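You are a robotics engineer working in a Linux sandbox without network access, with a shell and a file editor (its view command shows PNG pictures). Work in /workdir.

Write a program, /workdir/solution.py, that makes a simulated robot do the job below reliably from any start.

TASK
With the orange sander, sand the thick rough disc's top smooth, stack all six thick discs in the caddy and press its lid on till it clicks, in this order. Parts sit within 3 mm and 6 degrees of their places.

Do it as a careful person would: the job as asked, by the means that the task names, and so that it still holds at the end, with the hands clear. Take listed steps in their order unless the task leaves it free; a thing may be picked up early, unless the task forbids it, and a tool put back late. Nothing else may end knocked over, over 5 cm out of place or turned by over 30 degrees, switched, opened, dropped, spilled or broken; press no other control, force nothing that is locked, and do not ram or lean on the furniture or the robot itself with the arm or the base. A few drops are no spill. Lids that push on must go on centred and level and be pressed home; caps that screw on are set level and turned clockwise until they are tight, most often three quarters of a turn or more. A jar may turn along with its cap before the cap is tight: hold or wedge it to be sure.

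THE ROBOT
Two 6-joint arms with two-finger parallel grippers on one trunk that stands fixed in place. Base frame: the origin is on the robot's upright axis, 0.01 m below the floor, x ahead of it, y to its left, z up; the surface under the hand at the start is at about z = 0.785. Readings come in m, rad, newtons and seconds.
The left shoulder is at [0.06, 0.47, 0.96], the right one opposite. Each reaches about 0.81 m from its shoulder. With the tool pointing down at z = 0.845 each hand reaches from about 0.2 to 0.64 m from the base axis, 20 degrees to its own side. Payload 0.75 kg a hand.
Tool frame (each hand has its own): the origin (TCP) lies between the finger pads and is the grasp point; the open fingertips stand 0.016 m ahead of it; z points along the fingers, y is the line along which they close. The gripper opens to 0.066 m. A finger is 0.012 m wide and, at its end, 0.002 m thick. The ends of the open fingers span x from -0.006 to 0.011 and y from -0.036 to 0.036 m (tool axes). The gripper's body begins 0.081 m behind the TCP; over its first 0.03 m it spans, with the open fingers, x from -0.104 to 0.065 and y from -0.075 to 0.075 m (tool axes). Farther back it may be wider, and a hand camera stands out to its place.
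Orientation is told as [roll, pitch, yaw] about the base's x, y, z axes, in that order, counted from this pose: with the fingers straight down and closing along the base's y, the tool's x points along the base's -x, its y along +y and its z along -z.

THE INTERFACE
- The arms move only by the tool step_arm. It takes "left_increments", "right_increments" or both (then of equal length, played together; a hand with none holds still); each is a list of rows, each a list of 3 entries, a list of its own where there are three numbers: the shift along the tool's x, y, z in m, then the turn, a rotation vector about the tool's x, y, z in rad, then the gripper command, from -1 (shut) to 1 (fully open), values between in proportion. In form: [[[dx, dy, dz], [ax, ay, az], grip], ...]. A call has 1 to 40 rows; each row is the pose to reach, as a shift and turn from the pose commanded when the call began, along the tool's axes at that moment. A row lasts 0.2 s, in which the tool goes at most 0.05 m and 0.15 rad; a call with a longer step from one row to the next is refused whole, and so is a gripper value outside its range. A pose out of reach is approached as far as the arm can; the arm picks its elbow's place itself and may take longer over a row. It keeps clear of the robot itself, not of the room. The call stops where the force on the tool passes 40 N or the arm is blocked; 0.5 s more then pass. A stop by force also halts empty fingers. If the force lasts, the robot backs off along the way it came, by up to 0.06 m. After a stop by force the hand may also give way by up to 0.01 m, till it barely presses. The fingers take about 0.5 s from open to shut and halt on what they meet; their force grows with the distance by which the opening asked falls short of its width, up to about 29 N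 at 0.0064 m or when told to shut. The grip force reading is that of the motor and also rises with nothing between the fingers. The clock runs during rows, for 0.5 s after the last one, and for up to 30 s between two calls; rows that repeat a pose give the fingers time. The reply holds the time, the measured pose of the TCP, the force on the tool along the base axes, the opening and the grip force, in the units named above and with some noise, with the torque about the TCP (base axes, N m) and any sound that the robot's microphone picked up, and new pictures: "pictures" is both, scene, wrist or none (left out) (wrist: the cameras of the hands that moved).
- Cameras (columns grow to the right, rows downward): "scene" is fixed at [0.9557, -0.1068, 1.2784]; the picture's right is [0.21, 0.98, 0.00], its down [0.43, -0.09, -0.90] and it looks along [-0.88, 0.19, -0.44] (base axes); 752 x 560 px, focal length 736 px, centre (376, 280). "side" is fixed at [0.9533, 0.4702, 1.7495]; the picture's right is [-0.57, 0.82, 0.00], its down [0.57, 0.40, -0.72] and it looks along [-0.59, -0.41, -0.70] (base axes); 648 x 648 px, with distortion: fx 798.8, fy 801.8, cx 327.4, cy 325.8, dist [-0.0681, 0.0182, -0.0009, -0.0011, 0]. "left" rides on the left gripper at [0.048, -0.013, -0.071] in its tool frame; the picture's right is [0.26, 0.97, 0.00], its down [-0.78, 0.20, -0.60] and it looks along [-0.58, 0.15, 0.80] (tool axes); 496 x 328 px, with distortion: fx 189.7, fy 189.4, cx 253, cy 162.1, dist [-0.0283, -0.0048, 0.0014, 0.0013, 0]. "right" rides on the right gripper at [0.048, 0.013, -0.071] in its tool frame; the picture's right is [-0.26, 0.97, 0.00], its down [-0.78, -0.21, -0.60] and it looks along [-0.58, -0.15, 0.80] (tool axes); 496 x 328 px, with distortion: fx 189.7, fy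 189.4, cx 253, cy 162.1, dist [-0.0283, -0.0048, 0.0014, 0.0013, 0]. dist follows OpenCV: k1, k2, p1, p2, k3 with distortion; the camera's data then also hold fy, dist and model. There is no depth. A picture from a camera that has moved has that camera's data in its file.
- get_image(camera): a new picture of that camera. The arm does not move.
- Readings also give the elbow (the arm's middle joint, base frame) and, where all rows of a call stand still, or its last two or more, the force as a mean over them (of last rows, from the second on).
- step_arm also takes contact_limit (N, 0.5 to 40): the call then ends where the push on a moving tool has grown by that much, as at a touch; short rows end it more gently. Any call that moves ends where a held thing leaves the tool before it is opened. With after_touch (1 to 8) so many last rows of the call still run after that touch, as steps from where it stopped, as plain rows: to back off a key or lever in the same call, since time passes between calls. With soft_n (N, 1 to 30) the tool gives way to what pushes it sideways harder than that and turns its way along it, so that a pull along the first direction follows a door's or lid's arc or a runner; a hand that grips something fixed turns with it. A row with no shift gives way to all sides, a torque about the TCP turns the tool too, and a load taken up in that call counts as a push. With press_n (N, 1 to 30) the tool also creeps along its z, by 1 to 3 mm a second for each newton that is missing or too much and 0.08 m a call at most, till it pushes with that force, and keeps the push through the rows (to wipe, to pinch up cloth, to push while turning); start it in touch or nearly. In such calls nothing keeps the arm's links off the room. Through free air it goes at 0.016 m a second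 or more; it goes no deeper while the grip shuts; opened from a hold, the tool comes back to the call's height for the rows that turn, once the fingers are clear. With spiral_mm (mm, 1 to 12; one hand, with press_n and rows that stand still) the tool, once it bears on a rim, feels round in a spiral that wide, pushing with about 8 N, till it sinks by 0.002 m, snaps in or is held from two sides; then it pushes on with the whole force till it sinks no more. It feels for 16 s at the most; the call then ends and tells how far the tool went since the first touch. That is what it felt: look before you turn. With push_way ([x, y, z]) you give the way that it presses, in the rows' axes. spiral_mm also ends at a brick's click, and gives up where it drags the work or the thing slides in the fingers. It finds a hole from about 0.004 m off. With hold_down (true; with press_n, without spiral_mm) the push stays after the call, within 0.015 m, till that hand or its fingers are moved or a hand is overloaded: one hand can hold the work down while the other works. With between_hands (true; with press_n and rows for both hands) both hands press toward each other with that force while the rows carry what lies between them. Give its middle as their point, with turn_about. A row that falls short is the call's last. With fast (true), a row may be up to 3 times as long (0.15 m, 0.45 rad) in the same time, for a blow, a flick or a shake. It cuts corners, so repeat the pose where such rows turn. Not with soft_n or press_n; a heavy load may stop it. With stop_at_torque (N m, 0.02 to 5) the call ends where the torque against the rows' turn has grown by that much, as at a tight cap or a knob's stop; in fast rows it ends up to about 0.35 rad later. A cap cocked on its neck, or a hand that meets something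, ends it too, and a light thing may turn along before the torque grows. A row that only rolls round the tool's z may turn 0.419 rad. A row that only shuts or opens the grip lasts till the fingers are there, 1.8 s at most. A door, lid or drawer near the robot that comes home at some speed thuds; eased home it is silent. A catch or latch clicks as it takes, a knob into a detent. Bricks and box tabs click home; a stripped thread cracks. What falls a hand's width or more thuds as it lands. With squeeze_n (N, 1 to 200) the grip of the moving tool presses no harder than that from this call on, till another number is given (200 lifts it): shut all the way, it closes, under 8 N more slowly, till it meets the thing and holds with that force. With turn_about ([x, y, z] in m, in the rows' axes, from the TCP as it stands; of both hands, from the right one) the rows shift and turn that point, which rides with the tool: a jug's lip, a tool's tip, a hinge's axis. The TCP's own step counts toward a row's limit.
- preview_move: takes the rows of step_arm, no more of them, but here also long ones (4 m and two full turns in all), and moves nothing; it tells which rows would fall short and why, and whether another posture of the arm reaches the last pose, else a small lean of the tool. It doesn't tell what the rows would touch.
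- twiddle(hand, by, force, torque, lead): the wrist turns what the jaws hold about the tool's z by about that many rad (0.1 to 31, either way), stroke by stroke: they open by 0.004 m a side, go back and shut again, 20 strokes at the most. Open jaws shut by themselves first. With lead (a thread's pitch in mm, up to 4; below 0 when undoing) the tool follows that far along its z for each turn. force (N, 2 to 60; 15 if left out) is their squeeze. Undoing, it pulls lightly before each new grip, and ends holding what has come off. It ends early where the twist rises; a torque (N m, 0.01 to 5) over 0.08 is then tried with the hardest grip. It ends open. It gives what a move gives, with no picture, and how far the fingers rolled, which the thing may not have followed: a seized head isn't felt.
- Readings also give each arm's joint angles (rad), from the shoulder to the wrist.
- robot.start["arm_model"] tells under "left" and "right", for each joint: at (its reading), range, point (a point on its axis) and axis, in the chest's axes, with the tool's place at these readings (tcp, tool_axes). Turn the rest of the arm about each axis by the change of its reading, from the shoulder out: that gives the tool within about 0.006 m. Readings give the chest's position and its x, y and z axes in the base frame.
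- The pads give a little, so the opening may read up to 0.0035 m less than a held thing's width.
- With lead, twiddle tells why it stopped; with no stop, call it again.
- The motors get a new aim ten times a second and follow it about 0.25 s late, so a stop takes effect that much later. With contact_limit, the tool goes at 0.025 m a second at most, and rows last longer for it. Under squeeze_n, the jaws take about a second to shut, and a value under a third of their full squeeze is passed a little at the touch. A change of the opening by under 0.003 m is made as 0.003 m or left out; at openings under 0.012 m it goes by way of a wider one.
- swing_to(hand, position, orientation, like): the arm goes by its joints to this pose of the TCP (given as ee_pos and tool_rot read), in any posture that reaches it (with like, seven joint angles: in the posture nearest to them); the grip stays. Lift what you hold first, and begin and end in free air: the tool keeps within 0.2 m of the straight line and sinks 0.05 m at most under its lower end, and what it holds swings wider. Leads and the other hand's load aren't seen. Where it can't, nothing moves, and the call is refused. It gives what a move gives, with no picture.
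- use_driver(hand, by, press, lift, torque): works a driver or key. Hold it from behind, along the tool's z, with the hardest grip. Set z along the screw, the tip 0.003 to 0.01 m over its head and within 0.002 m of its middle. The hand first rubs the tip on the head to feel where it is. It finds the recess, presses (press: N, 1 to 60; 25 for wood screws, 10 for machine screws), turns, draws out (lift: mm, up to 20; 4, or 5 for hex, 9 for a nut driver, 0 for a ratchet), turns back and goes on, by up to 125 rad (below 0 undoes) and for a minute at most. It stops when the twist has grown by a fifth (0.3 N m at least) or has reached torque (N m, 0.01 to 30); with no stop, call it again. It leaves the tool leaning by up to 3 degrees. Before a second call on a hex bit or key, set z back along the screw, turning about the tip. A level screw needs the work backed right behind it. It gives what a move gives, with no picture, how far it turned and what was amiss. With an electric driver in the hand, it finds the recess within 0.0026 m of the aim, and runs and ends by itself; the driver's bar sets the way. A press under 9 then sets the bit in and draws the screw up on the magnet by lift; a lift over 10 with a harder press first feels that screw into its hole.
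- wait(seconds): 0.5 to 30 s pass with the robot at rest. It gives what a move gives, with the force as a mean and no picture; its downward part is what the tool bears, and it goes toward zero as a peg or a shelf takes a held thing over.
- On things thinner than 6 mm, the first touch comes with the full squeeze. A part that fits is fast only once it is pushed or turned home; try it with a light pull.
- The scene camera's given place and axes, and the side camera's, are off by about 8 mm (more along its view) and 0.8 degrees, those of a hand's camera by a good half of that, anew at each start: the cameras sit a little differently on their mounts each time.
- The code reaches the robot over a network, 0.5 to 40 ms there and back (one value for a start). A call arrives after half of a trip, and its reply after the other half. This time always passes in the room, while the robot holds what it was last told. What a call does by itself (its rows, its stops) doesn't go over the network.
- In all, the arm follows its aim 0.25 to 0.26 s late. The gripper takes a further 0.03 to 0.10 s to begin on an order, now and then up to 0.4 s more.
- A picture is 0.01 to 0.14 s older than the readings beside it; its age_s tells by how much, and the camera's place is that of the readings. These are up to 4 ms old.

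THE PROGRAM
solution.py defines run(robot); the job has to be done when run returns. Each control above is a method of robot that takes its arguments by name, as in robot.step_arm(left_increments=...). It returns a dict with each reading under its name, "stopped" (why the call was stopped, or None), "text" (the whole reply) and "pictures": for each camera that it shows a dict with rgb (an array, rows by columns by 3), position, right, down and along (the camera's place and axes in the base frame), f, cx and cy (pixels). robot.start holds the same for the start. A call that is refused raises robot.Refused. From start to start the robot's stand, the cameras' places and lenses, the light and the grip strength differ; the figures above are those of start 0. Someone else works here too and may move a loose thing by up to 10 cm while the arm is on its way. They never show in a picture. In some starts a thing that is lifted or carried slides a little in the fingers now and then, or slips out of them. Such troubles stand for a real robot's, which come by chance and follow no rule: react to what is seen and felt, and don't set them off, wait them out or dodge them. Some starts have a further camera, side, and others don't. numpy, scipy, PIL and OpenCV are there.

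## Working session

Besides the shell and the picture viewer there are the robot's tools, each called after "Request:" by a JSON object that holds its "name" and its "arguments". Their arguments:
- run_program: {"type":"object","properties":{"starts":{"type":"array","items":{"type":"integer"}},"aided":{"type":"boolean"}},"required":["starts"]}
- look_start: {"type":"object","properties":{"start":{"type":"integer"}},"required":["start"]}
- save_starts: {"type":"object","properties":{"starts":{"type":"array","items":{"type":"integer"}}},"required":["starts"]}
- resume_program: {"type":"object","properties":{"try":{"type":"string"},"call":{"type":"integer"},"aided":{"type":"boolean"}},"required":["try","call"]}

Start 0 reads:
time: 0.0
left_ee_pos: [0.3536, 0.2246, 1.0791]
left_tool_rot: [0.01, 0.01, 0.0]
left_wrist_force: [-0.8, -0.2, -0.7]
left_moment: [-0.02, 0.0, -0.02]
left_opening: 0.066
left_gripper_force: 0.0
left_joint angles: [0.696, 0.091, 0.0, 1.395, -0.002, 1.67, 0.695]
left_elbow: [0.1269, 0.4139, 1.253]
right_ee_pos: [0.3472, -0.0662, 1.0248]
right_tool_rot: [-0.014, 0.009, 0.002]
right_wrist_force: [0.6, 0.2, -0.8]
right_moment: [0.03, 0.0, 0.01]
right_opening: 0.066
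right_gripper_force: 0.1
right_joint angles: [0.953, 0.52, 0.0, 0.937, 0.0, 1.702, 0.949]
right_elbow: [0.1763, -0.3059, 1.1911]
chest position: [0.0002, -0.0001, 0.9598]
chest axes: [[1.0, -0.0002, 0.0], [0.0002, 1.0, 0.0], [0.0, 0.0, 1.0]]
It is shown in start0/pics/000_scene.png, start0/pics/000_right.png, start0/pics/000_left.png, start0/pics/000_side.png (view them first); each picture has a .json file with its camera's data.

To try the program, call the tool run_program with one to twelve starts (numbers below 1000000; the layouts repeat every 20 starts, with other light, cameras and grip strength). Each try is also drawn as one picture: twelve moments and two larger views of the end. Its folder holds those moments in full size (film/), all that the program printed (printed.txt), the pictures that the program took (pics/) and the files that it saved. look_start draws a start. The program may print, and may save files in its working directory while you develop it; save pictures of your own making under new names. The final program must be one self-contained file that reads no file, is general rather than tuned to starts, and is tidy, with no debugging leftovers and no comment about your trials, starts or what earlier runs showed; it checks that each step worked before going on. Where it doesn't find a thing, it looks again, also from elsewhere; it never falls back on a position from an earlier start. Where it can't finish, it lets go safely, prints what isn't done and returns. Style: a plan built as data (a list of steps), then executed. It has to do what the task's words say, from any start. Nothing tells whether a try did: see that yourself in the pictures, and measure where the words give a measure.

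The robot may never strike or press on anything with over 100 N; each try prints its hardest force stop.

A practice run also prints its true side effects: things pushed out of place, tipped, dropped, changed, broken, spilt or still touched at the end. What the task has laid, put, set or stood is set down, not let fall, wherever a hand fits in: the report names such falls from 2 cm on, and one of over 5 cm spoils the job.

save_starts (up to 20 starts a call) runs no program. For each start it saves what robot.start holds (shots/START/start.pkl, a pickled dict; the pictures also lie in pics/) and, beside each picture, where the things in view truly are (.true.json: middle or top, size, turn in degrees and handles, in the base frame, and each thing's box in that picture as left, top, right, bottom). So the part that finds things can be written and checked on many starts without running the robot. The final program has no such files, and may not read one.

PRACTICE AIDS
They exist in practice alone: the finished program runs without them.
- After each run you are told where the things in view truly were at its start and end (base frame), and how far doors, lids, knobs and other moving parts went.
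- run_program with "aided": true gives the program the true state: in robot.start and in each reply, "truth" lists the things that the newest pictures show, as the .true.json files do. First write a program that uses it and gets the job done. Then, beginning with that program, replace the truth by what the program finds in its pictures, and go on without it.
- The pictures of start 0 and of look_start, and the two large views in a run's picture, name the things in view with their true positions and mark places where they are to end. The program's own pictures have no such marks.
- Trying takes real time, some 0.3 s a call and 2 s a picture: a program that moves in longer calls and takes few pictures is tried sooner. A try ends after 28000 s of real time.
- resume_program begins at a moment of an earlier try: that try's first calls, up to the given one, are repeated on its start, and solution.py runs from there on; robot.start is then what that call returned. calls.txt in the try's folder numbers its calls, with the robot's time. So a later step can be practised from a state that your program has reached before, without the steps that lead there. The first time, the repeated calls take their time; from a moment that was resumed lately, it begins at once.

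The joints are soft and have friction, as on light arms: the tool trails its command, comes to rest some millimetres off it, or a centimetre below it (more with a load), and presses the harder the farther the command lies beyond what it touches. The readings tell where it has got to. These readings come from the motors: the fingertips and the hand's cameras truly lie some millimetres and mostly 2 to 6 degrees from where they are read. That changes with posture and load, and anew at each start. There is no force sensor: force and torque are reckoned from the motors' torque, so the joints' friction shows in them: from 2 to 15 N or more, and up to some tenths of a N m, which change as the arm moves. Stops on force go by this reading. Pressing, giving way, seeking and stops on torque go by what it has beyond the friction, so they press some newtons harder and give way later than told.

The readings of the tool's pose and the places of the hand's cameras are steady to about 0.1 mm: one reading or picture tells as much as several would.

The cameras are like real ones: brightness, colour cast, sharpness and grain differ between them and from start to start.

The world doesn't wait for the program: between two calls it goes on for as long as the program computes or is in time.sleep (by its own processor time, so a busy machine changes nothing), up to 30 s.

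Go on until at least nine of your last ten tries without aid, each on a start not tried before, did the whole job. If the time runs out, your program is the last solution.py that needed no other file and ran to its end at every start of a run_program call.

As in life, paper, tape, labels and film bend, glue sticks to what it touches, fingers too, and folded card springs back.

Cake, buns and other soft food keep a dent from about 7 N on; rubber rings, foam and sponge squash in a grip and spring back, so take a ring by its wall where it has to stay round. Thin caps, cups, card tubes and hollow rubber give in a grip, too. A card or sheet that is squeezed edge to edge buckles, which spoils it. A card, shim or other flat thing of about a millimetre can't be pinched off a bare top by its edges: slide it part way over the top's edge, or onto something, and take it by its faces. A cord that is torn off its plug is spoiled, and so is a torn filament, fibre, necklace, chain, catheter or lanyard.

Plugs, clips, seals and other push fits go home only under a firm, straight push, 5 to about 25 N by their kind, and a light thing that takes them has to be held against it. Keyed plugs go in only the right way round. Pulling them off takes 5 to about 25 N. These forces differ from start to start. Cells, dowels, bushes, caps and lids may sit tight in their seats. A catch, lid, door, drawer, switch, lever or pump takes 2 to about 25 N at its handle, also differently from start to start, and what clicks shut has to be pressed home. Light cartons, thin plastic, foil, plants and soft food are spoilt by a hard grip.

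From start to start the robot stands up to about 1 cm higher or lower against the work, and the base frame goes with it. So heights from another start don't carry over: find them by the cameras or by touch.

```bash
cd /workdir; ls -laR . | head -50; for f in start0/pics/*.json; do echo $f; cat $f; echo; done; nproc; python3 -c "import cv2,scipy,numpy,sys;print(cv2.__version__,scipy.__version__,numpy.__version__,sys.version)"
```

```text
.:
total 16
drwxr-xr-x  4 agent agent 4096 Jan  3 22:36 .
drwxr-xr-x 22 root  root  4096 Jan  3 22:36 ..
drwxr-xr-x  2 agent agent 4096 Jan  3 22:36 pics
drwxr-xr-x  3 agent agent 4096 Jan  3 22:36 start0

./pics:
total 8
drwxr-xr-x 2 agent agent 4096 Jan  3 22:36 .
drwxr-xr-x 4 agent agent 4096 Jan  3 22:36 ..

./start0:
total 12
drwxr-xr-x 3 agent agent 4096 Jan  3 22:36 .
drwxr-xr-x 4 agent agent 4096 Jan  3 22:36 ..
drwxr-xr-x 2 agent agent 4096 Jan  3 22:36 pics

./start0/pics:
total 1672
drwxr-xr-x 2 agent agent   4096 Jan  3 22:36 .
drwxr-xr-x 3 agent agent   4096 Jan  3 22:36 ..
-rw-r--r-- 1 agent agent    276 Jan  1  1970 000_left.json
-rw-r--r-- 1 agent agent 279436 Jan  1  1970 000_left.png
-rw-r--r-- 1 agent agent    279 Jan  1  1970 000_right.json
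-rw-r--r-- 1 agent agent 233297 Jan  1  1970 000_right.png
-rw-r--r-- 1 agent agent    198 Jan  1  1970 000_scene.json
-rw-r--r-- 1 agent agent 603137 Jan  1  1970 000_scene.png
-rw-r--r-- 1 agent agent    277 Jan  1  1970 000_side.json
-rw-r--r-- 1 agent agent 564793 Jan  1  1970 000_side.png
start0/pics/000_left.json
{"position": [0.3072, 0.2109, 1.1493], "right": [-0.256, 0.9666, 0.0113], "down": [0.7813, 0.1999, 0.5913], "along": [0.5693, 0.1602, -0.8064], "f": 189.7, "cx": 253.0, "cy": 162.1, "fy": 189.4, "dist": [-0.0283, -0.0048, 0.0014, 0.0013, 0], "model": "radial", "age_s": 0.046}
start0/pics/000_right.json
{"position": [0.3007, -0.0508, 1.0947], "right": [0.2527, 0.9674, -0.0162], "down": [0.7813, -0.1943, 0.5931], "along": [0.5706, -0.1625, -0.805], "f": 189.7, "cx": 253.0, "cy": 162.1, "fy": 189.4, "dist": [-0.0283, -0.0048, 0.0014, 0.0013, 0], "model": "radial", "age_s": 0.047}
start0/pics/000_scene.json
{"position": [0.9557, -0.1068, 1.2784], "right": [0.2065, 0.9785, 0.0], "down": [0.4309, -0.0909, -0.8978], "along": [-0.8784, 0.1854, -0.4404], "f": 736.1, "cx": 376.0, "cy": 280.0, "age_s": 0.077}
start0/pics/000_side.json
{"position": [0.9533, 0.4702, 1.7495], "right": [-0.5743, 0.8186, 0.0], "down": [0.571, 0.4006, -0.7166], "along": [-0.5866, -0.4115, -0.6975], "f": 798.8, "cx": 327.4, "cy": 325.8, "fy": 801.8, "dist": [-0.0681, 0.0182, -0.0009, -0.0011, 0], "model": "radial", "age_s": 0.104}
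2
4.12.0 1.16.1 2.3.5 3.13.15 (main, Aug  5 2026, 12:25:43) [GCC 15.3.0]
```

View /workdir/start0/pics/000_scene.png

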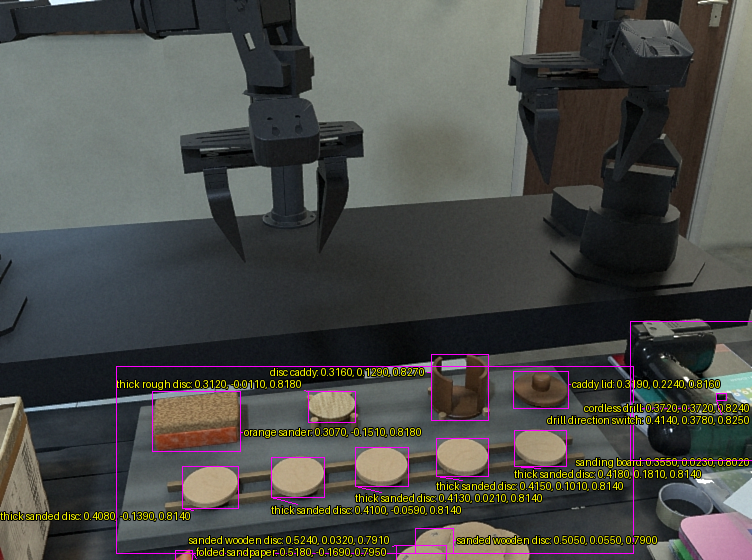

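View /workdir/start0/pics/000_right.png

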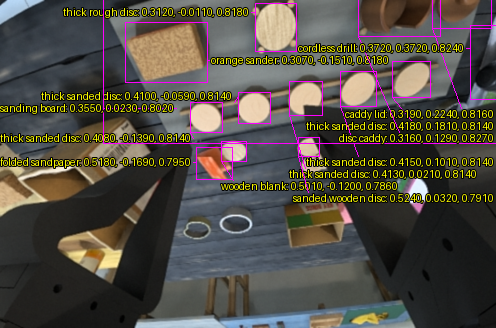

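View /workdir/start0/pics/000_left.png

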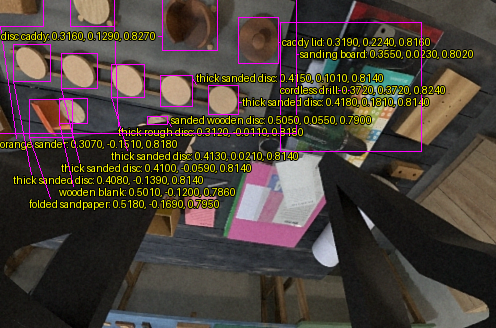

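View /workdir/start0/pics/000_side.png

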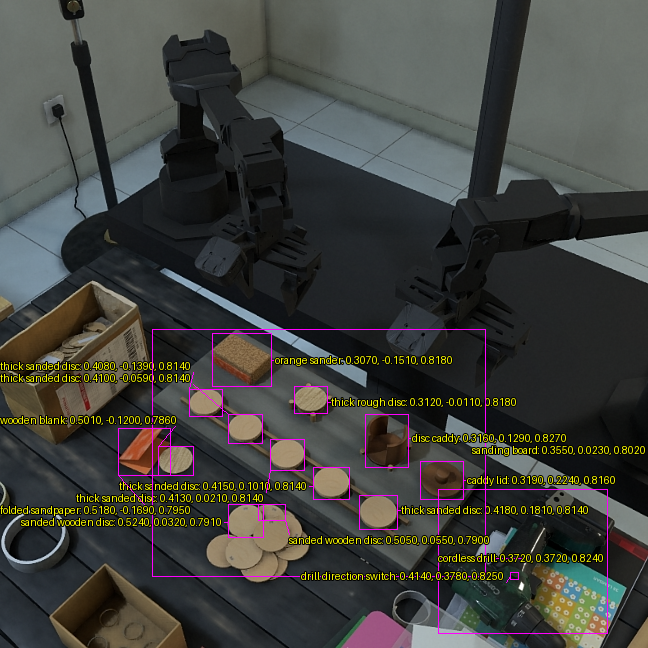

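Request:
{"name": "save_starts", "arguments": {"starts": [0,1,2,3,4,5,6,7,8,9,10,11,12,13,14,15,16,17,18,19]}}

```text
shots/0: start.pkl, pics/000_scene.true.json, pics/000_right.true.json, pics/000_left.true.json, pics/000_side.true.json
shots/1: start.pkl, pics/000_scene.true.json, pics/000_right.true.json, pics/000_left.true.json, pics/000_side.true.json
shots/2: start.pkl, pics/000_scene.true.json, pics/000_right.true.json, pics/000_left.true.json, pics/000_side.true.json
shots/3: start.pkl, pics/000_scene.true.json, pics/000_right.true.json, pics/000_left.true.json, pics/000_side.true.json
shots/4: start.pkl, pics/000_scene.true.json, pics/000_right.true.json, pics/000_left.true.json, pics/000_side.true.json
shots/5: start.pkl, pics/000_scene.true.json, pics/000_right.true.json, pics/000_left.true.json, pics/000_side.true.json
shots/6: start.pkl, pics/000_scene.true.json, pics/000_right.true.json, pics/000_left.true.json, pics/000_side.true.json
shots/7: start.pkl, pics/000_scene.true.json, pics/000_right.true.json, pics/000_left.true.json, pics/000_side.true.json
shots/8: start.pkl, pics/000_scene.true.json, pics/000_right.true.json, pics/000_left.true.json, pics/000_side.true.json
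shots/9: start.pkl, pics/000_scene.true.json, pics/000_right.true.json, pics/000_left.true.json, pics/000_side.true.json
shots/10: start.pkl, pics/000_scene.true.json, pics/000_right.true.json, pics/000_left.true.json, pics/000_side.true.json
shots/11: start.pkl, pics/000_scene.true.json, pics/000_right.true.json, pics/000_left.true.json, pics/000_side.true.json
shots/12: start.pkl, pics/000_scene.true.json, pics/000_right.true.json, pics/000_left.true.json, pics/000_side.true.json
shots/13: start.pkl, pics/000_scene.true.json, pics/000_right.true.json, pics/000_left.true.json, pics/000_side.true.json
shots/14: start.pkl, pics/000_scene.true.json, pics/000_right.true.json, pics/000_left.true.json, pics/000_side.true.json
shots/15: start.pkl, pics/000_scene.true.json, pics/000_right.true.json, pics/000_left.true.json, pics/000_side.true.json
shots/16: start.pkl, pics/000_scene.true.json, pics/000_right.true.json, pics/000_left.true.json, pics/000_side.true.json
shots/17: start.pkl, pics/000_scene.true.json, pics/000_right.true.json, pics/000_left.true.json, pics/000_side.true.json
shots/18: start.pkl, pics/000_scene.true.json, pics/000_right.true.json, pics/000_left.true.json, pics/000_side.true.json
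shots/19: start.pkl, pics/000_scene.true.json, pics/000_right.true.json, pics/000_left.true.json, pics/000_side.true.json
```

```bash
cd /workdir; ls shots/0 shots/0/pics; cat shots/0/pics/000_side.true.json; python3 -c "
import pickle,pprint
s=pickle.load(open('shots/0/start.pkl','rb'))
for k,v in s.items():
    if k=='pictures':
        for c,p in v.items(): print(c,{a:(b.shape if a=='rgb' else b) for a,b in p.items()})
    else: print(k,':',v)
"
```

```text
shots/0:
pics
start.pkl

shots/0/pics:
000_left.json
000_left.png
000_left.true.json
000_right.json
000_right.png
000_right.true.json
000_scene.json
000_scene.png
000_scene.true.json
000_side.json
000_side.png
000_side.true.json
{"time_s": 0.0, "things": [{"name": "orange sander", "centre": [0.307, -0.151, 0.818], "size": [0.085, 0.052, 0.031], "yaw": -92.0, "tilt": 0, "foot_top_z": [0.803, 0.834], "box": [212, 333, 271, 386]}, {"name": "thick rough disc", "centre": [0.312, -0.011, 0.818], "size": [0.05, 0.05, 0.006], "yaw": -92.0, "tilt": 180, "foot_top_z": [0.815, 0.821], "box": [294, 386, 327, 413]}, {"name": "thick sanded disc", "centre": [0.418, 0.181, 0.814], "size": [0.05, 0.05, 0.006], "yaw": -92.0, "tilt": 0, "foot_top_z": [0.811, 0.817], "box": [359, 495, 397, 529]}, {"name": "thick sanded disc", "centre": [0.415, 0.101, 0.814], "size": [0.05, 0.05, 0.006], "yaw": -55.0, "tilt": 0, "foot_top_z": [0.811, 0.817], "box": [313, 467, 349, 499]}, {"name": "thick sanded disc", "centre": [0.413, 0.021, 0.814], "size": [0.05, 0.05, 0.006], "yaw": -18.0, "tilt": 0, "foot_top_z": [0.811, 0.817], "box": [270, 439, 304, 470]}, {"name": "thick sanded disc", "centre": [0.41, -0.059, 0.814], "size": [0.05, 0.05, 0.006], "yaw": 19.0, "tilt": 0, "foot_top_z": [0.811, 0.817], "box": [228, 414, 262, 443]}, {"name": "thick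 sanded disc", "centre": [0.408, -0.139, 0.814], "size": [0.05, 0.05, 0.006], "yaw": 56.0, "tilt": 0, "foot_top_z": [0.811, 0.817], "box": [189, 389, 222, 416]}, {"name": "caddy lid", "centre": [0.319, 0.224, 0.816], "size": [0.06, 0.06, 0.027], "yaw": -92.0, "tilt": 0, "foot_top_z": [0.803, 0.83], "box": [420, 461, 463, 499]}, {"name": "sanding board", "centre": [0.355, 0.023, 0.802], "size": [0.48, 0.2, 0.034], "yaw": -92.0, "tilt": 0, "foot_top_z": [0.785, 0.818], "box": [152, 329, 485, 576]}, {"name": "disc caddy", "centre": [0.316, 0.129, 0.827], "size": [0.06, 0.06, 0.048], "yaw": -92.0, "tilt": 0, "foot_top_z": [0.803, 0.851], "box": [365, 414, 408, 467]}, {"name": "wooden blank", "centre": [0.501, -0.12, 0.786], "size": [0.05, 0.05, 0.003], "yaw": -72.0, "tilt": 0, "foot_top_z": [0.785, 0.788], "box": [158, 446, 193, 475]}, {"name": "cordless drill", "centre": [0.372, 0.372, 0.824], "size": [0.16, 0.059, 0.208], "yaw": -92.0, "tilt": 91, "foot_top_z": [0.794, 0.855], "handles": [[0.356, 0.37, 0.821]], "box": [438, 489, 607, 633]}, {"name": "drill direction switch", "centre": [0.414, 0.378, 0.825], "handles": [[0.414, 0.378, 0.847], [0.415, 0.378, 0.804]], "moves": "slides", "axis": [-0.01, 0.0, 1.0], "now": 0.003, "shut_open": [-0.003, 0.003], "box": [510, 572, 518, 579]}, {"name": "sanded wooden disc", "centre": [0.505, 0.055, 0.79], "size": [0.05, 0.05, 0.003], "yaw": -92.0, "tilt": 2, "foot_top_z": [0.787, 0.793], "box": [258, 504, 285, 520]}, {"name": "sanded wooden disc", "centre": [0.524, 0.032, 0.791], "size": [0.05, 0.05, 0.003], "yaw": -92.0, "tilt": 11, "foot_top_z": [0.783, 0.799], "box": [228, 504, 263, 537]}, {"name": "folded sandpaper", "centre": [0.518, -0.169, 0.795], "corners": [[0.554, -0.185, 0.789], [0.545, -0.137, 0.785], [0.482, -0.149, 0.785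], [0.491, -0.196, 0.789]], "top_z": 0.816, "own_corners": [[0.482, -0.149, 0.785], [0.484, -0.157, 0.816], [0.547, -0.145, 0.816], [0.545, -0.137, 0.785]], "lies_open": 0.53, "box": [118, 428, 170, 475]}]}stopped : None
text : time: 0.0
left_ee_pos: [0.3536, 0.2246, 1.0791]
left_tool_rot: [0.01, 0.01, 0.0]
left_wrist_force: [-0.8, -0.2, -0.7]
left_moment: [-0.02, 0.0, -0.02]
left_opening: 0.066
left_gripper_force: 0.0
left_joint angles: [0.696, 0.091, 0.0, 1.395, -0.002, 1.67, 0.695]
left_elbow: [0.1269, 0.4139, 1.253]
right_ee_pos: [0.3472, -0.0662, 1.0248]
right_tool_rot: [-0.014, 0.009, 0.002]
right_wrist_force: [0.6, 0.2, -0.8]
right_moment: [0.03, 0.0, 0.01]
right_opening: 0.066
right_gripper_force: 0.1
right_joint angles: [0.953, 0.52, 0.0, 0.937, 0.0, 1.702, 0.949]
right_elbow: [0.1763, -0.3059, 1.1911]
chest position: [0.0002, -0.0001, 0.9598]
chest axes: [[1.0, -0.0002, 0.0], [0.0002, 1.0, 0.0], [0.0, 0.0, 1.0]]
time : 0.0
left_ee_pos : [0.3536, 0.2246, 1.0791]
left_tool_rot : [0.01, 0.01, 0.0]
left_wrist_force : [-0.8, -0.2, -0.7]
left_moment : [-0.02, 0.0, -0.02]
left_opening : 0.066
left_gripper_force : 0.0
left_joint angles : [0.696, 0.091, 0.0, 1.395, -0.002, 1.67, 0.695]
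left_elbow : [0.1269, 0.4139, 1.253]
right_ee_pos : [0.3472, -0.0662, 1.0248]
right_tool_rot : [-0.014, 0.009, 0.002]
right_wrist_force : [0.6, 0.2, -0.8]
right_moment : [0.03, 0.0, 0.01]
right_opening : 0.066
right_gripper_force : 0.1
right_joint angles : [0.953, 0.52, 0.0, 0.937, 0.0, 1.702, 0.949]
right_elbow : [0.1763, -0.3059, 1.1911]
chest position : [0.0002, -0.0001, 0.9598]
chest axes : [[1.0, -0.0002, 0.0], [0.0002, 1.0, 0.0], [0.0, 0.0, 1.0]]
scene {'position': array([ 0.9557, -0.1068,  1.2784]), 'right': array([0.2065, 0.9785, 0.    ]), 'down': array([ 0.4309, -0.0909, -0.8978]), 'along': array([-0.8784,  0.1854, -0.4404]), 'f': 736.1, 'cx': 376.0, 'cy': 280.0, 'age_s': 0.077, 'rgb': (560, 752, 3)}
right {'position': array([ 0.3007, -0.0508,  1.0947]), 'right': array([ 0.2527,  0.9674, -0.0162]), 'down': array([ 0.7813, -0.1943,  0.5931]), 'along': array([ 0.5706, -0.1625, -0.805 ]), 'f': 189.7, 'cx': 253.0, 'cy': 162.1, 'fy': 189.4, 'dist': array([-0.0283, -0.0048,  0.0014,  0.0013,  0.    ]), 'model': 'radial', 'age_s': 0.047, 'rgb': (328, 496, 3)}
left {'position': array([0.3072, 0.2109, 1.1493]), 'right': array([-0.256 ,  0.9666,  0.0113]), 'down': array([0.7813, 0.1999, 0.5913]), 'along': array([ 0.5693,  0.1602, -0.8064]), 'f': 189.7, 'cx': 253.0, 'cy': 162.1, 'fy': 189.4, 'dist': array([-0.0283, -0.0048,  0.0014,  0.0013,  0.    ]), 'model': 'radial', 'age_s': 0.046, 'rgb': (328, 496, 3)}
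side {'position': array([0.9533, 0.4702, 1.7495]), 'right': array([-0.5743,  0.8186,  0.    ]), 'down': array([ 0.571 ,  0.4006, -0.7166]), 'along': array([-0.5866, -0.4115, -0.6975]), 'f': 798.8, 'cx': 327.4, 'cy': 325.8, 'fy': 801.8, 'dist': array([-0.0681,  0.0182, -0.0009, -0.0011,  0.    ]), 'model': 'radial', 'age_s': 0.104, 'rgb': (648, 648, 3)}
arm_model : {'left': {'at': [0.69691, 0.09111, 0.0, 1.39434, -0.00122, 1.6708, 0.69534], 'range': [[-3.05433, 3.05433], [-1.81514, 1.22173], [0.0, 0.0], [0.03491, 3.10669], [-3.05433, 3.05433], [-1.8326, 2.19911], [-3.05433, 3.05433]], 'point': [[0.06, 0.47, -0.048], [0.06, 0.47, 0.0], [0.06, 0.47, 0.0], [0.1264, 0.4144, 0.2933], [0.2792, 0.2865, 0.3104], [0.3556, 0.2226, 0.3189], [0.3545, 0.2236, 0.2141]], 'axis': [[0.0, 0.0, -1.0], [0.6418, 0.7668, 0.0], [0.0, 0.0, 0.0], [0.6418, 0.7668, 0.0], [-0.7641, 0.6395, -0.0851], [0.6418, 0.7669, 0.0012], [0.0105, -0.0104, 0.9999]], 'slides': [False, False, False, False, False, False, False], 'tcp': [0.3536, 0.2246, 0.1191], 'tool_axes': [[-1.0, 0.0006, 0.0097], [0.0007, 0.9999, 0.0103], [-0.0097, 0.0104, -0.9999]]}, 'right': {'at': [0.95243, 0.52063, 0.0, 0.93654, 0.0, 1.701, 0.94911], 'range': [[-3.05433, 3.05433], [-1.81514, 1.22173], [0.0, 0.0], [0.03491, 3.10669], [-3.05433, 3.05433], [-1.8326, 2.19911], [-3.05433, 3.05433]], 'point': [[0.06, -0.47, -0.0481], [0.06, -0.47, 0.0], [0.06, -0.47, 0.0], [0.1765, -0.3063, 0.2306], [0.2917, -0.1444, 0.2533], [0.3493, -0.0634, 0.2646], [0.3483, -0.0649, 0.1599]], 'axis': [[0.0, 0.0, 1.0], [-0.8148, 0.5797, 0.0], [0.0, 0.0, 0.0], [-0.8148, 0.5797, 0.0], [0.576, 0.8096, 0.1133], [-0.8148, 0.5797, 0.0], [-0.0096, -0.0135, -0.9999]], 'slides': [False, False, False, False, False, False, False], 'tcp': [0.3474, -0.0661, 0.0649], 'tool_axes':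 [[-1.0, -0.0025, 0.0088], [-0.0026, 0.9999, -0.0135], [-0.0088, -0.0135, -0.9999]]}}
```

```bash
cd /workdir; cat > /tmp/l.py <<'E'
import json,pickle,glob
for i in range(20):
    s=pickle.load(open(f'shots/{i}/start.pkl','rb'))
    th={}
    for f in glob.glob(f'shots/{i}/pics/*.true.json'):
        for t in json.load(open(f))['things']:
            th[(t['name'],tuple(t.get('centre',[])))]=t
    print('==',i,list(s['pictures']),s['left_ee_pos'],s['right_ee_pos'],s['right_tool_rot'], s['pictures']['scene']['position'],s['pictures']['scene']['f'],s['pictures']['scene']['rgb'].shape,s['pictures']['left']['rgb'].shape,s['pictures']['left']['f'])
    for (n,c),t in sorted(th.items()):
        if any(w in n for w in ['thick','caddy','sander','board']): print('   ',n,c,t.get('size'),t.get('yaw'),t.get('foot_top_z'))
    print('    others',[(n,c) for (n,c) in th if not any(w in n for w in ['thick','caddy','sander','board'])])
E
python3 /tmp/l.py | head -150
```

```text
== 0 ['scene', 'right', 'left', 'side'] [0.3536, 0.2246, 1.0791] [0.3472, -0.0662, 1.0248] [-0.014, 0.009, 0.002] [ 0.9557 -0.1068  1.2784] 736.1 (560, 752, 3) (328, 496, 3) 189.7
    caddy lid (0.319, 0.224, 0.816) [0.06, 0.06, 0.027] -92.0 [0.803, 0.83]
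    disc caddy (0.316, 0.129, 0.827) [0.06, 0.06, 0.048] -92.0 [0.803, 0.851]
    orange sander (0.307, -0.151, 0.818) [0.085, 0.052, 0.031] -92.0 [0.803, 0.834]
    sanding board (0.355, 0.023, 0.802) [0.48, 0.2, 0.034] -92.0 [0.785, 0.818]
    thick rough disc (0.312, -0.011, 0.818) [0.05, 0.05, 0.006] -92.0 [0.815, 0.821]
    thick sanded disc (0.408, -0.139, 0.814) [0.05, 0.05, 0.006] 56.0 [0.811, 0.817]
    thick sanded disc (0.41, -0.059, 0.814) [0.05, 0.05, 0.006] 19.0 [0.811, 0.817]
    thick sanded disc (0.413, 0.021, 0.814) [0.05, 0.05, 0.006] -18.0 [0.811, 0.817]
    thick sanded disc (0.415, 0.101, 0.814) [0.05, 0.05, 0.006] -55.0 [0.811, 0.817]
    thick sanded disc (0.418, 0.181, 0.814) [0.05, 0.05, 0.006] -92.0 [0.811, 0.817]
    others [('wooden blank', (0.501, -0.12, 0.786)), ('cordless drill', (0.372, 0.372, 0.824)), ('drill direction switch', (0.414, 0.378, 0.825)), ('sanded wooden disc', (0.505, 0.055, 0.79)), ('sanded wooden disc', (0.524, 0.032, 0.791)), ('folded sandpaper', (0.518, -0.169, 0.795))]
== 1 ['scene', 'right', 'left', 'side'] [0.2707, 0.1063, 1.0666] [0.3304, -0.1288, 1.0581] [-0.009, 0.005, 0.0] [ 0.8766 -0.4757  1.1857] 674.5 (560, 752, 3) (328, 496, 3) 189.7
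    caddy lid (0.35, 0.162, 0.797) [0.06, 0.06, 0.027] -91.0 [0.783, 0.81]
    disc caddy (0.347, 0.067, 0.807) [0.06, 0.06, 0.048] -91.0 [0.783, 0.831]
    orange sander (0.34, -0.213, 0.799) [0.085, 0.052, 0.031] -91.0 [0.783, 0.814]
    sanding board (0.387, -0.039, 0.782) [0.48, 0.2, 0.034] -91.0 [0.765, 0.799]
    thick rough disc (0.344, -0.073, 0.798) [0.05, 0.05, 0.006] -91.0 [0.795, 0.801]
    thick sanded disc (0.441, -0.201, 0.794) [0.05, 0.05, 0.006] 57.0 [0.791, 0.797]
    thick sanded disc (0.443, -0.121, 0.794) [0.05, 0.05, 0.006] 20.0 [0.791, 0.797]
    thick sanded disc (0.445, -0.041, 0.794) [0.05, 0.05, 0.006] -17.0 [0.791, 0.797]
    thick sanded disc (0.447, 0.039, 0.794) [0.05, 0.05, 0.006] -54.0 [0.791, 0.797]
    thick sanded disc (0.449, 0.119, 0.794) [0.05, 0.05, 0.006] -91.0 [0.791, 0.797]
    others [('wooden blank', (0.534, -0.181, 0.767)), ('drill battery', (0.308, 0.343, 0.801)), ('cordless drill', (0.401, 0.311, 0.804)), ('wooden blank', (0.482, -0.371, 0.82)), ('folded sandpaper', (0.552, -0.229, 0.775)), ('sanded wooden disc', (0.536, -0.006, 0.77))]
== 2 ['scene', 'right', 'left', 'side'] [0.3143, 0.1648, 1.0646] [0.2785, -0.0807, 1.0565] [-0.014, 0.008, 0.0] [1.0182 0.3097 1.1269] 744.6 (560, 752, 3) (328, 496, 3) 189.7
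    caddy lid (0.383, 0.227, 0.804) [0.06, 0.06, 0.027] -93.0 [0.79, 0.817]
    disc caddy (0.378, 0.133, 0.814) [0.06, 0.06, 0.048] -93.0 [0.79, 0.838]
    orange sander (0.361, -0.147, 0.806) [0.085, 0.052, 0.031] -93.0 [0.79, 0.821]
    sanding board (0.413, 0.025, 0.789) [0.48, 0.2, 0.034] -93.0 [0.772, 0.806]
    thick rough disc (0.369, -0.007, 0.805) [0.05, 0.05, 0.006] -93.0 [0.802, 0.808]
    thick sanded disc (0.462, -0.138, 0.801) [0.05, 0.05, 0.006] 55.0 [0.798, 0.804]
    thick sanded disc (0.467, -0.058, 0.801) [0.05, 0.05, 0.006] 18.0 [0.798, 0.804]
    thick sanded disc (0.471, 0.022, 0.801) [0.05, 0.05, 0.006] -19.0 [0.798, 0.804]
    thick sanded disc (0.476, 0.102, 0.801) [0.05, 0.05, 0.006] -56.0 [0.798, 0.804]
    thick sanded disc (0.481, 0.182, 0.801) [0.05, 0.05, 0.006] -93.0 [0.798, 0.804]
    others [('drill battery', (0.348, 0.41, 0.808)), ('cordless drill', (0.439, 0.375, 0.811)), ('drill direction switch', (0.482, 0.379, 0.812)), ('drill trigger', (0.47, 0.401, 0.809)), ('wooden blank', (0.486, -0.31, 0.817)), ('wooden blank', (0.498, -0.31, 0.826))]
== 3 ['scene', 'right', 'left', 'side'] [0.3244, 0.1429, 1.0625] [0.3052, -0.1804, 1.0837] [-0.011, 0.007, 0.0] [1.0115 0.2321 1.185 ] 743.8 (560, 752, 3) (328, 496, 3) 189.7
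    caddy lid (0.393, 0.158, 0.809) [0.06, 0.06, 0.027] -95.0 [0.796, 0.823]
    disc caddy (0.384, 0.063, 0.82) [0.06, 0.06, 0.048] -95.0 [0.796, 0.844]
    orange sander (0.357, -0.216, 0.811) [0.085, 0.052, 0.031] -95.0 [0.796, 0.827]
    sanding board (0.416, -0.045, 0.794) [0.48, 0.2, 0.034] -95.0 [0.778, 0.811]
    thick rough disc (0.37, -0.076, 0.811) [0.05, 0.05, 0.006] -95.0 [0.808, 0.814]
    thick sanded disc (0.458, -0.21, 0.807) [0.05, 0.05, 0.006] 53.0 [0.804, 0.81]
    thick sanded disc (0.466, -0.131, 0.807) [0.05, 0.05, 0.006] 16.0 [0.804, 0.81]
    thick sanded disc (0.473, -0.051, 0.807) [0.05, 0.05, 0.006] -21.0 [0.804, 0.81]
    thick sanded disc (0.481, 0.029, 0.807) [0.05, 0.05, 0.006] -58.0 [0.804, 0.81]
    thick sanded disc (0.488, 0.108, 0.807) [0.05, 0.05, 0.006] -95.0 [0.804, 0.81]
    others [('drill battery', (0.364, 0.342, 0.813)), ('cordless drill', (0.454, 0.303, 0.817)), ('drill direction switch', (0.497, 0.305, 0.818)), ('drill trigger', (0.486, 0.328, 0.815)), ('black cash book cover', (0.435, 0.362, 0.785)), ('black cash book', (0.435, 0.36, 0.782))]
== 4 ['scene', 'right', 'left', 'side'] [0.2815, 0.2162, 1.1429] [0.2838, -0.0608, 1.0675] [-0.01, 0.007, 0.002] [ 1.003  -0.1064  1.2316] 715.8 (560, 752, 3) (328, 496, 3) 189.7
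    caddy lid (0.344, 0.254, 0.807) [0.06, 0.06, 0.027] -88.0 [0.794, 0.821]
    disc caddy (0.348, 0.159, 0.818) [0.06, 0.06, 0.048] -88.0 [0.794, 0.842]
    orange sander (0.358, -0.121, 0.809) [0.085, 0.052, 0.031] -88.0 [0.794, 0.825]
    sanding board (0.394, 0.056, 0.793) [0.48, 0.2, 0.034] -88.0 [0.776, 0.809]
    thick rough disc (0.353, 0.019, 0.809) [0.05, 0.05, 0.006] -88.0 [0.806, 0.812]
    thick sanded disc (0.446, 0.218, 0.805) [0.05, 0.05, 0.006] -88.0 [0.802, 0.808]
    thick sanded disc (0.449, 0.138, 0.805) [0.05, 0.05, 0.006] -51.0 [0.802, 0.808]
    thick sanded disc (0.452, 0.058, 0.805) [0.05, 0.05, 0.006] -14.0 [0.802, 0.808]
    thick sanded disc (0.455, -0.022, 0.805) [0.05, 0.05, 0.006] 23.0 [0.802, 0.808]
    thick sanded disc (0.458, -0.102, 0.805) [0.05, 0.05, 0.006] 60.0 [0.802, 0.808]
    others [('wooden blank', (0.51, -0.27, 0.83)), ('white tape strip', (0.511, -0.3, 0.857)), ('wooden blank', (0.55, -0.076, 0.777)), ('narrow-taped wooden blank', (0.515, -0.308, 0.853)), ('drill battery', (0.291, 0.432, 0.812)), ('cordless drill', (0.386, 0.406, 0.815))]
== 5 ['scene', 'right', 'left', 'side'] [0.2785, 0.0819, 1.0615] [0.3007, -0.1877, 1.0774] [-0.011, 0.009, 0.002] [0.9841 0.1507 1.1386] 748.0 (560, 752, 3) (328, 496, 3) 189.7
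    caddy lid (0.334, 0.118, 0.802) [0.06, 0.06, 0.027] -93.0 [0.788, 0.815]
    disc caddy (0.329, 0.023, 0.812) [0.06, 0.06, 0.048] -93.0 [0.788, 0.836]
    orange sander (0.313, -0.257, 0.804) [0.085, 0.052, 0.031] -93.0 [0.788, 0.819]
    sanding board (0.365, -0.084, 0.787) [0.48, 0.2, 0.034] -93.0 [0.77, 0.804]
    thick rough disc (0.321, -0.117, 0.803) [0.05, 0.05, 0.006] -93.0 [0.8, 0.806]
    thick sanded disc (0.414, -0.247, 0.799) [0.05, 0.05, 0.006] 55.0 [0.796, 0.802]
    thick sanded disc (0.419, -0.168, 0.799) [0.05, 0.05, 0.006] 18.0 [0.796, 0.802]
    thick sanded disc (0.423, -0.088, 0.799) [0.05, 0.05, 0.006] -19.0 [0.796, 0.802]
    thick sanded disc (0.428, -0.008, 0.799) [0.05, 0.05, 0.006] -56.0 [0.796, 0.802]
    thick sanded disc (0.432, 0.072, 0.799) [0.05, 0.05, 0.006] -93.0 [0.796, 0.802]
    others [('drill battery', (0.298, 0.3, 0.806)), ('cordless drill', (0.39, 0.265, 0.809)), ('drill trigger', (0.421, 0.292, 0.807)), ('wooden blank', (0.508, -0.23, 0.772)), ('wooden blank', (0.451, -0.419, 0.825)), ('wooden blank', (0.439, -0.419, 0.816))]
== 6 ['scene', 'right', 'left', 'side'] [0.3217, 0.1479, 1.0118] [0.3391, -0.1032, 1.0445] [-0.012, 0.007, 0.0] [0.7983 0.4805 1.199 ] 769.3 (560, 752, 3) (328, 496, 3) 189.7
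    caddy lid (0.305, 0.188, 0.801) [0.06, 0.06, 0.027] -91.0 [0.788, 0.815]
    disc caddy (0.304, 0.093, 0.812) [0.06, 0.06, 0.048] -91.0 [0.788, 0.836]
    orange sander (0.301, -0.187, 0.803) [0.085, 0.052, 0.031] -91.0 [0.788, 0.819]
    sanding board (0.345, -0.013, 0.786) [0.48, 0.2, 0.034] -91.0 [0.77, 0.803]
    thick rough disc (0.303, -0.047, 0.803) [0.05, 0.05, 0.006] -91.0 [0.8, 0.806]
    thick sanded disc (0.401, -0.173, 0.799) [0.05, 0.05, 0.006] 57.0 [0.796, 0.802]
    thick sanded disc (0.402, -0.093, 0.799) [0.05, 0.05, 0.006] 20.0 [0.796, 0.802]
    thick sanded disc (0.403, -0.013, 0.799) [0.05, 0.05, 0.006] -17.0 [0.796, 0.802]
    thick sanded disc (0.404, 0.067, 0.799) [0.05, 0.05, 0.006] -54.0 [0.796, 0.802]
    thick sanded disc (0.405, 0.146, 0.799) [0.05, 0.05, 0.006] -91.0 [0.796, 0.802]
    others [('cordless drill', (0.354, 0.337, 0.809)), ('drill direction switch', (0.397, 0.344, 0.81)), ('sanded wooden disc', (0.495, 0.053, 0.778)), ('sanded wooden disc', (0.503, 0.072, 0.774)), ('small tape roll', (0.489, 0.255, 0.779)), ('drill trigger', (0.384, 0.365, 0.807))]
== 7 ['scene', 'right', 'left', 'side'] [0.2816, 0.0715, 1.0686] [0.3197, -0.1531, 1.0611] [-0.009, 0.005, 0.002] [0.7401 0.5751 1.1422] 742.4 (560, 752, 3) (328, 496, 3) 189.7
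    caddy lid (0.39, 0.138, 0.811) [0.06, 0.06, 0.027] -91.0 [0.798, 0.825]
    disc caddy (0.388, 0.043, 0.822) [0.06, 0.06, 0.048] -91.0 [0.798, 0.846]
    orange sander (0.382, -0.237, 0.813) [0.085, 0.052, 0.031] -91.0 [0.798, 0.829]
    sanding board (0.428, -0.063, 0.796) [0.48, 0.2, 0.034] -91.0 [0.78, 0.813]
    thick rough disc (0.385, -0.097, 0.813) [0.05, 0.05, 0.006] -91.0 [0.81, 0.816]
    thick sanded disc (0.482, -0.224, 0.809) [0.05, 0.05, 0.006] 57.0 [0.806, 0.812]
    thick sanded disc (0.484, -0.145, 0.809) [0.05, 0.05, 0.006] 20.0 [0.806, 0.812]
    thick sanded disc (0.486, -0.065, 0.809) [0.05, 0.05, 0.006] -17.0 [0.806, 0.812]
    thick sanded disc (0.487, 0.015, 0.809) [0.05, 0.05, 0.006] -54.0 [0.806, 0.812]
    thick sanded disc (0.489, 0.095, 0.809) [0.05, 0.05, 0.006] -91.0 [0.806, 0.812]
    others [('drill battery', (0.348, 0.319, 0.815)), ('cordless drill', (0.441, 0.287, 0.819)), ('wooden blank', (0.576, -0.204, 0.781)), ('drill direction switch', (0.483, 0.293, 0.82)), ('wooden blank', (0.525, -0.395, 0.834)), ('white tape strip', (0.524, -0.425, 0.861))]
== 8 ['scene', 'right', 'left', 'side'] [0.3311, 0.1258, 1.017] [0.3228, -0.1453, 1.0167] [-0.01, 0.009, 0.002] [ 0.919  -0.4695  1.1847] 674.4 (560, 752, 3) (328, 496, 3) 189.7
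    caddy lid (0.356, 0.15, 0.806) [0.06, 0.06, 0.027] -87.0 [0.793, 0.82]
    disc caddy (0.361, 0.055, 0.817) [0.06, 0.06, 0.048] -87.0 [0.793, 0.841]
    orange sander (0.377, -0.225, 0.808) [0.085, 0.052, 0.031] -87.0 [0.793, 0.824]
    sanding board (0.409, -0.047, 0.792) [0.48, 0.2, 0.034] -87.0 [0.775, 0.808]
    thick rough disc (0.369, -0.085, 0.808) [0.05, 0.05, 0.006] -87.0 [0.805, 0.811]
    thick sanded disc (0.458, 0.116, 0.804) [0.05, 0.05, 0.006] -87.0 [0.801, 0.807]
    thick sanded disc (0.462, 0.036, 0.804) [0.05, 0.05, 0.006] -50.0 [0.801, 0.807]
    thick sanded disc (0.467, -0.044, 0.804) [0.05, 0.05, 0.006] -13.0 [0.801, 0.807]
    thick sanded disc (0.472, -0.124, 0.804) [0.05, 0.05, 0.006] 24.0 [0.801, 0.807]
    thick sanded disc (0.476, -0.204, 0.804) [0.05, 0.05, 0.006] 61.0 [0.801, 0.807]
    others [('cordless drill', (0.394, 0.302, 0.814)), ('drill battery', (0.299, 0.327, 0.811)), ('drill direction switch', (0.436, 0.312, 0.815)), ('drill trigger', (0.422, 0.333, 0.812)), ('drill speed slider', (0.497, 0.312, 0.812)), ('small tape roll', (0.534, 0.23, 0.784))]
== 9 ['scene', 'right', 'left', 'side'] [0.3617, 0.2102, 1.0482] [0.3344, -0.117, 1.0511] [-0.009, 0.005, 0.0] [0.8859 0.4002 1.1064] 742.1 (560, 752, 3) (328, 496, 3) 189.7
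    caddy lid (0.293, 0.2, 0.804) [0.06, 0.06, 0.027] -89.0 [0.79, 0.817]
    disc caddy (0.295, 0.105, 0.814) [0.06, 0.06, 0.048] -89.0 [0.79, 0.838]
    orange sander (0.299, -0.175, 0.806) [0.085, 0.052, 0.031] -89.0 [0.79, 0.821]
    sanding board (0.338, 0.001, 0.789) [0.48, 0.2, 0.034] -89.0 [0.772, 0.806]
    thick rough disc (0.297, -0.035, 0.805) [0.05, 0.05, 0.006] -89.0 [0.802, 0.808]
    thick sanded disc (0.394, 0.161, 0.801) [0.05, 0.05, 0.006] -89.0 [0.798, 0.804]
    thick sanded disc (0.395, 0.081, 0.801) [0.05, 0.05, 0.006] -52.0 [0.798, 0.804]
    thick sanded disc (0.396, 0.001, 0.801) [0.05, 0.05, 0.006] -15.0 [0.798, 0.804]
    thick sanded disc (0.398, -0.079, 0.801) [0.05, 0.05, 0.006] 22.0 [0.798, 0.804]
    thick sanded disc (0.399, -0.159, 0.801) [0.05, 0.05, 0.006] 59.0 [0.798, 0.804]
    others [('cordless drill', (0.339, 0.351, 0.812)), ('drill direction switch', (0.381, 0.358, 0.813)), ('drill speed slider', (0.442, 0.356, 0.81)), ('drill trigger', (0.368, 0.38, 0.809)), ('small tape roll', (0.475, 0.272, 0.781)), ('drill torque collar', (0.417, 0.398, 0.81))]
== 10 ['scene', 'right', 'left', 'side'] [0.3406, 0.0959, 1.0138] [0.3115, -0.1693, 1.0681] [-0.007, 0.007, 0.0] [ 1.0526 -0.3672  1.137 ] 698.2 (560, 752, 3) (328, 496, 3) 189.7
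    caddy lid (0.411, 0.145, 0.805) [0.06, 0.06, 0.027] -86.0 [0.791, 0.818]
    disc caddy (0.418, 0.05, 0.815) [0.06, 0.06, 0.048] -86.0 [0.791, 0.839]
    orange sander (0.44, -0.229, 0.807) [0.085, 0.052, 0.031] -86.0 [0.791, 0.822]
    sanding board (0.468, -0.051, 0.79) [0.48, 0.2, 0.034] -86.0 [0.773, 0.807]
    thick rough disc (0.429, -0.089, 0.806) [0.05, 0.05, 0.006] -86.0 [0.803, 0.809]
    thick sanded disc (0.514, 0.113, 0.802) [0.05, 0.05, 0.006] -86.0 [0.799, 0.805]
    thick sanded disc (0.52, 0.033, 0.802) [0.05, 0.05, 0.006] -49.0 [0.799, 0.805]
    thick sanded disc (0.526, -0.047, 0.802) [0.05, 0.05, 0.006] -12.0 [0.799, 0.805]
    thick sanded disc (0.532, -0.127, 0.802) [0.05, 0.05, 0.006] 25.0 [0.799, 0.805]
    thick sanded disc (0.538, -0.206, 0.802) [0.05, 0.05, 0.006] 62.0 [0.799, 0.805]
    others [('drill battery', (0.351, 0.322, 0.809)), ('cordless drill', (0.447, 0.298, 0.812)), ('drill direction switch', (0.489, 0.308, 0.813)), ('drill trigger', (0.474, 0.329, 0.81)), ('black cash book cover', (0.418, 0.353, 0.781)), ('black cash book', (0.418, 0.352, 0.778))]
== 11 ['scene', 'right', 'left', 'side'] [0.3894, 0.2363, 1.0119] [0.282, -0.0678, 1.0821] [-0.012, 0.007, 0.0] [ 0.7891 -0.5389  1.2026] 663.8 (560, 752, 3) (328, 496, 3) 189.7
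    caddy lid (0.362, 0.219, 0.801) [0.06, 0.06, 0.027] -86.0 [0.788, 0.815]
    disc caddy (0.368, 0.124, 0.812) [0.06, 0.06, 0.048] -86.0 [0.788, 0.836]
    orange sander (0.386, -0.156, 0.803) [0.085, 0.052, 0.031] -86.0 [0.788, 0.819]
    thick rough disc (0.377, -0.016, 0.803) [0.05, 0.05, 0.006] -86.0 [0.8, 0.806]
    thick sanded disc (0.464, 0.185, 0.799) [0.05, 0.05, 0.006] -86.0 [0.796, 0.802]
    thick sanded disc (0.469, 0.105, 0.799) [0.05, 0.05, 0.006] -49.0 [0.796, 0.802]
    thick sanded disc (0.474, 0.025, 0.799) [0.05, 0.05, 0.006] -12.0 [0.796, 0.802]
    thick sanded disc (0.479, -0.055, 0.799) [0.05, 0.05, 0.006] 25.0 [0.796, 0.802]
    thick sanded disc (0.484, -0.134, 0.799) [0.05, 0.05, 0.006] 62.0 [0.796, 0.802]
    others [('cordless drill', (0.4, 0.371, 0.809)), ('drill trigger', (0.427, 0.402, 0.807)), ('drill speed slider', (0.503, 0.382, 0.808)), ('drill battery', (0.304, 0.396, 0.806)), ('small tape roll', (0.54, 0.3, 0.779)), ('drill torque collar', (0.476, 0.422, 0.807)), ('stapled order booklet', (0.456, 0.399, 0.771))]
== 12 ['scene', 'right', 'left', 'side'] [0.3684, 0.1987, 1.0121] [0.3377, -0.1059, 1.0371] [-0.012, 0.009, 0.002] [ 0.9698 -0.2372  1.2231] 714.6 (560, 752, 3) (328, 496, 3) 189.7
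    caddy lid (0.365, 0.212, 0.802) [0.06, 0.06, 0.027] -95.0 [0.789, 0.816]
    disc caddy (0.356, 0.118, 0.813) [0.06, 0.06, 0.048] -95.0 [0.789, 0.837]
    orange sander (0.33, -0.161, 0.804) [0.085, 0.052, 0.031] -95.0 [0.789, 0.82]
    sanding board (0.388, 0.009, 0.787) [0.48, 0.2, 0.034] -95.0 [0.771, 0.804]
    thick rough disc (0.343, -0.022, 0.804) [0.05, 0.05, 0.006] -95.0 [0.801, 0.807]
    thick sanded disc (0.431, -0.155, 0.8) [0.05, 0.05, 0.006] 53.0 [0.797, 0.803]Traceback (most recent call last):
  File "/tmp/l.py", line 10, in <module>
    if any(w in n for w in ['thick','caddy','sander','board']): print('   ',n,c,t.get('size'),t.get('yaw'),t.get('foot_top_z'))
                                                                ~~~~~^^^^^^^^^^^^^^^^^^^^^^^^^^^^^^^^^^^^^^^^^^^^^^^^^^^^^^^^^^
BrokenPipeError: [Errno 32] Broken pipe
```

```bash
cd /workdir; mkdir -p v; python3 -c "
import pickle,cv2,numpy as np
for k in range(2):
  ims=[]
  for i in range(k*10,k*10+10):
    s=pickle.load(open(f'shots/{i}/start.pkl','rb'))
    im=cv2.resize(s['pictures']['scene']['rgb'][:,:,::-1],(500,372)).copy()
    cv2.putText(im,str(i),(5,25),0,1,(0,255,255),2)
    ims.append(im)
  ims+= [ims[0]*0]*2
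  cv2.imwrite(f'v/scenes{k}.png',np.vstack([np.hstack(ims[j*4:j*4+4]) for j in range(3)]))
"
```

```text
(no output)
```

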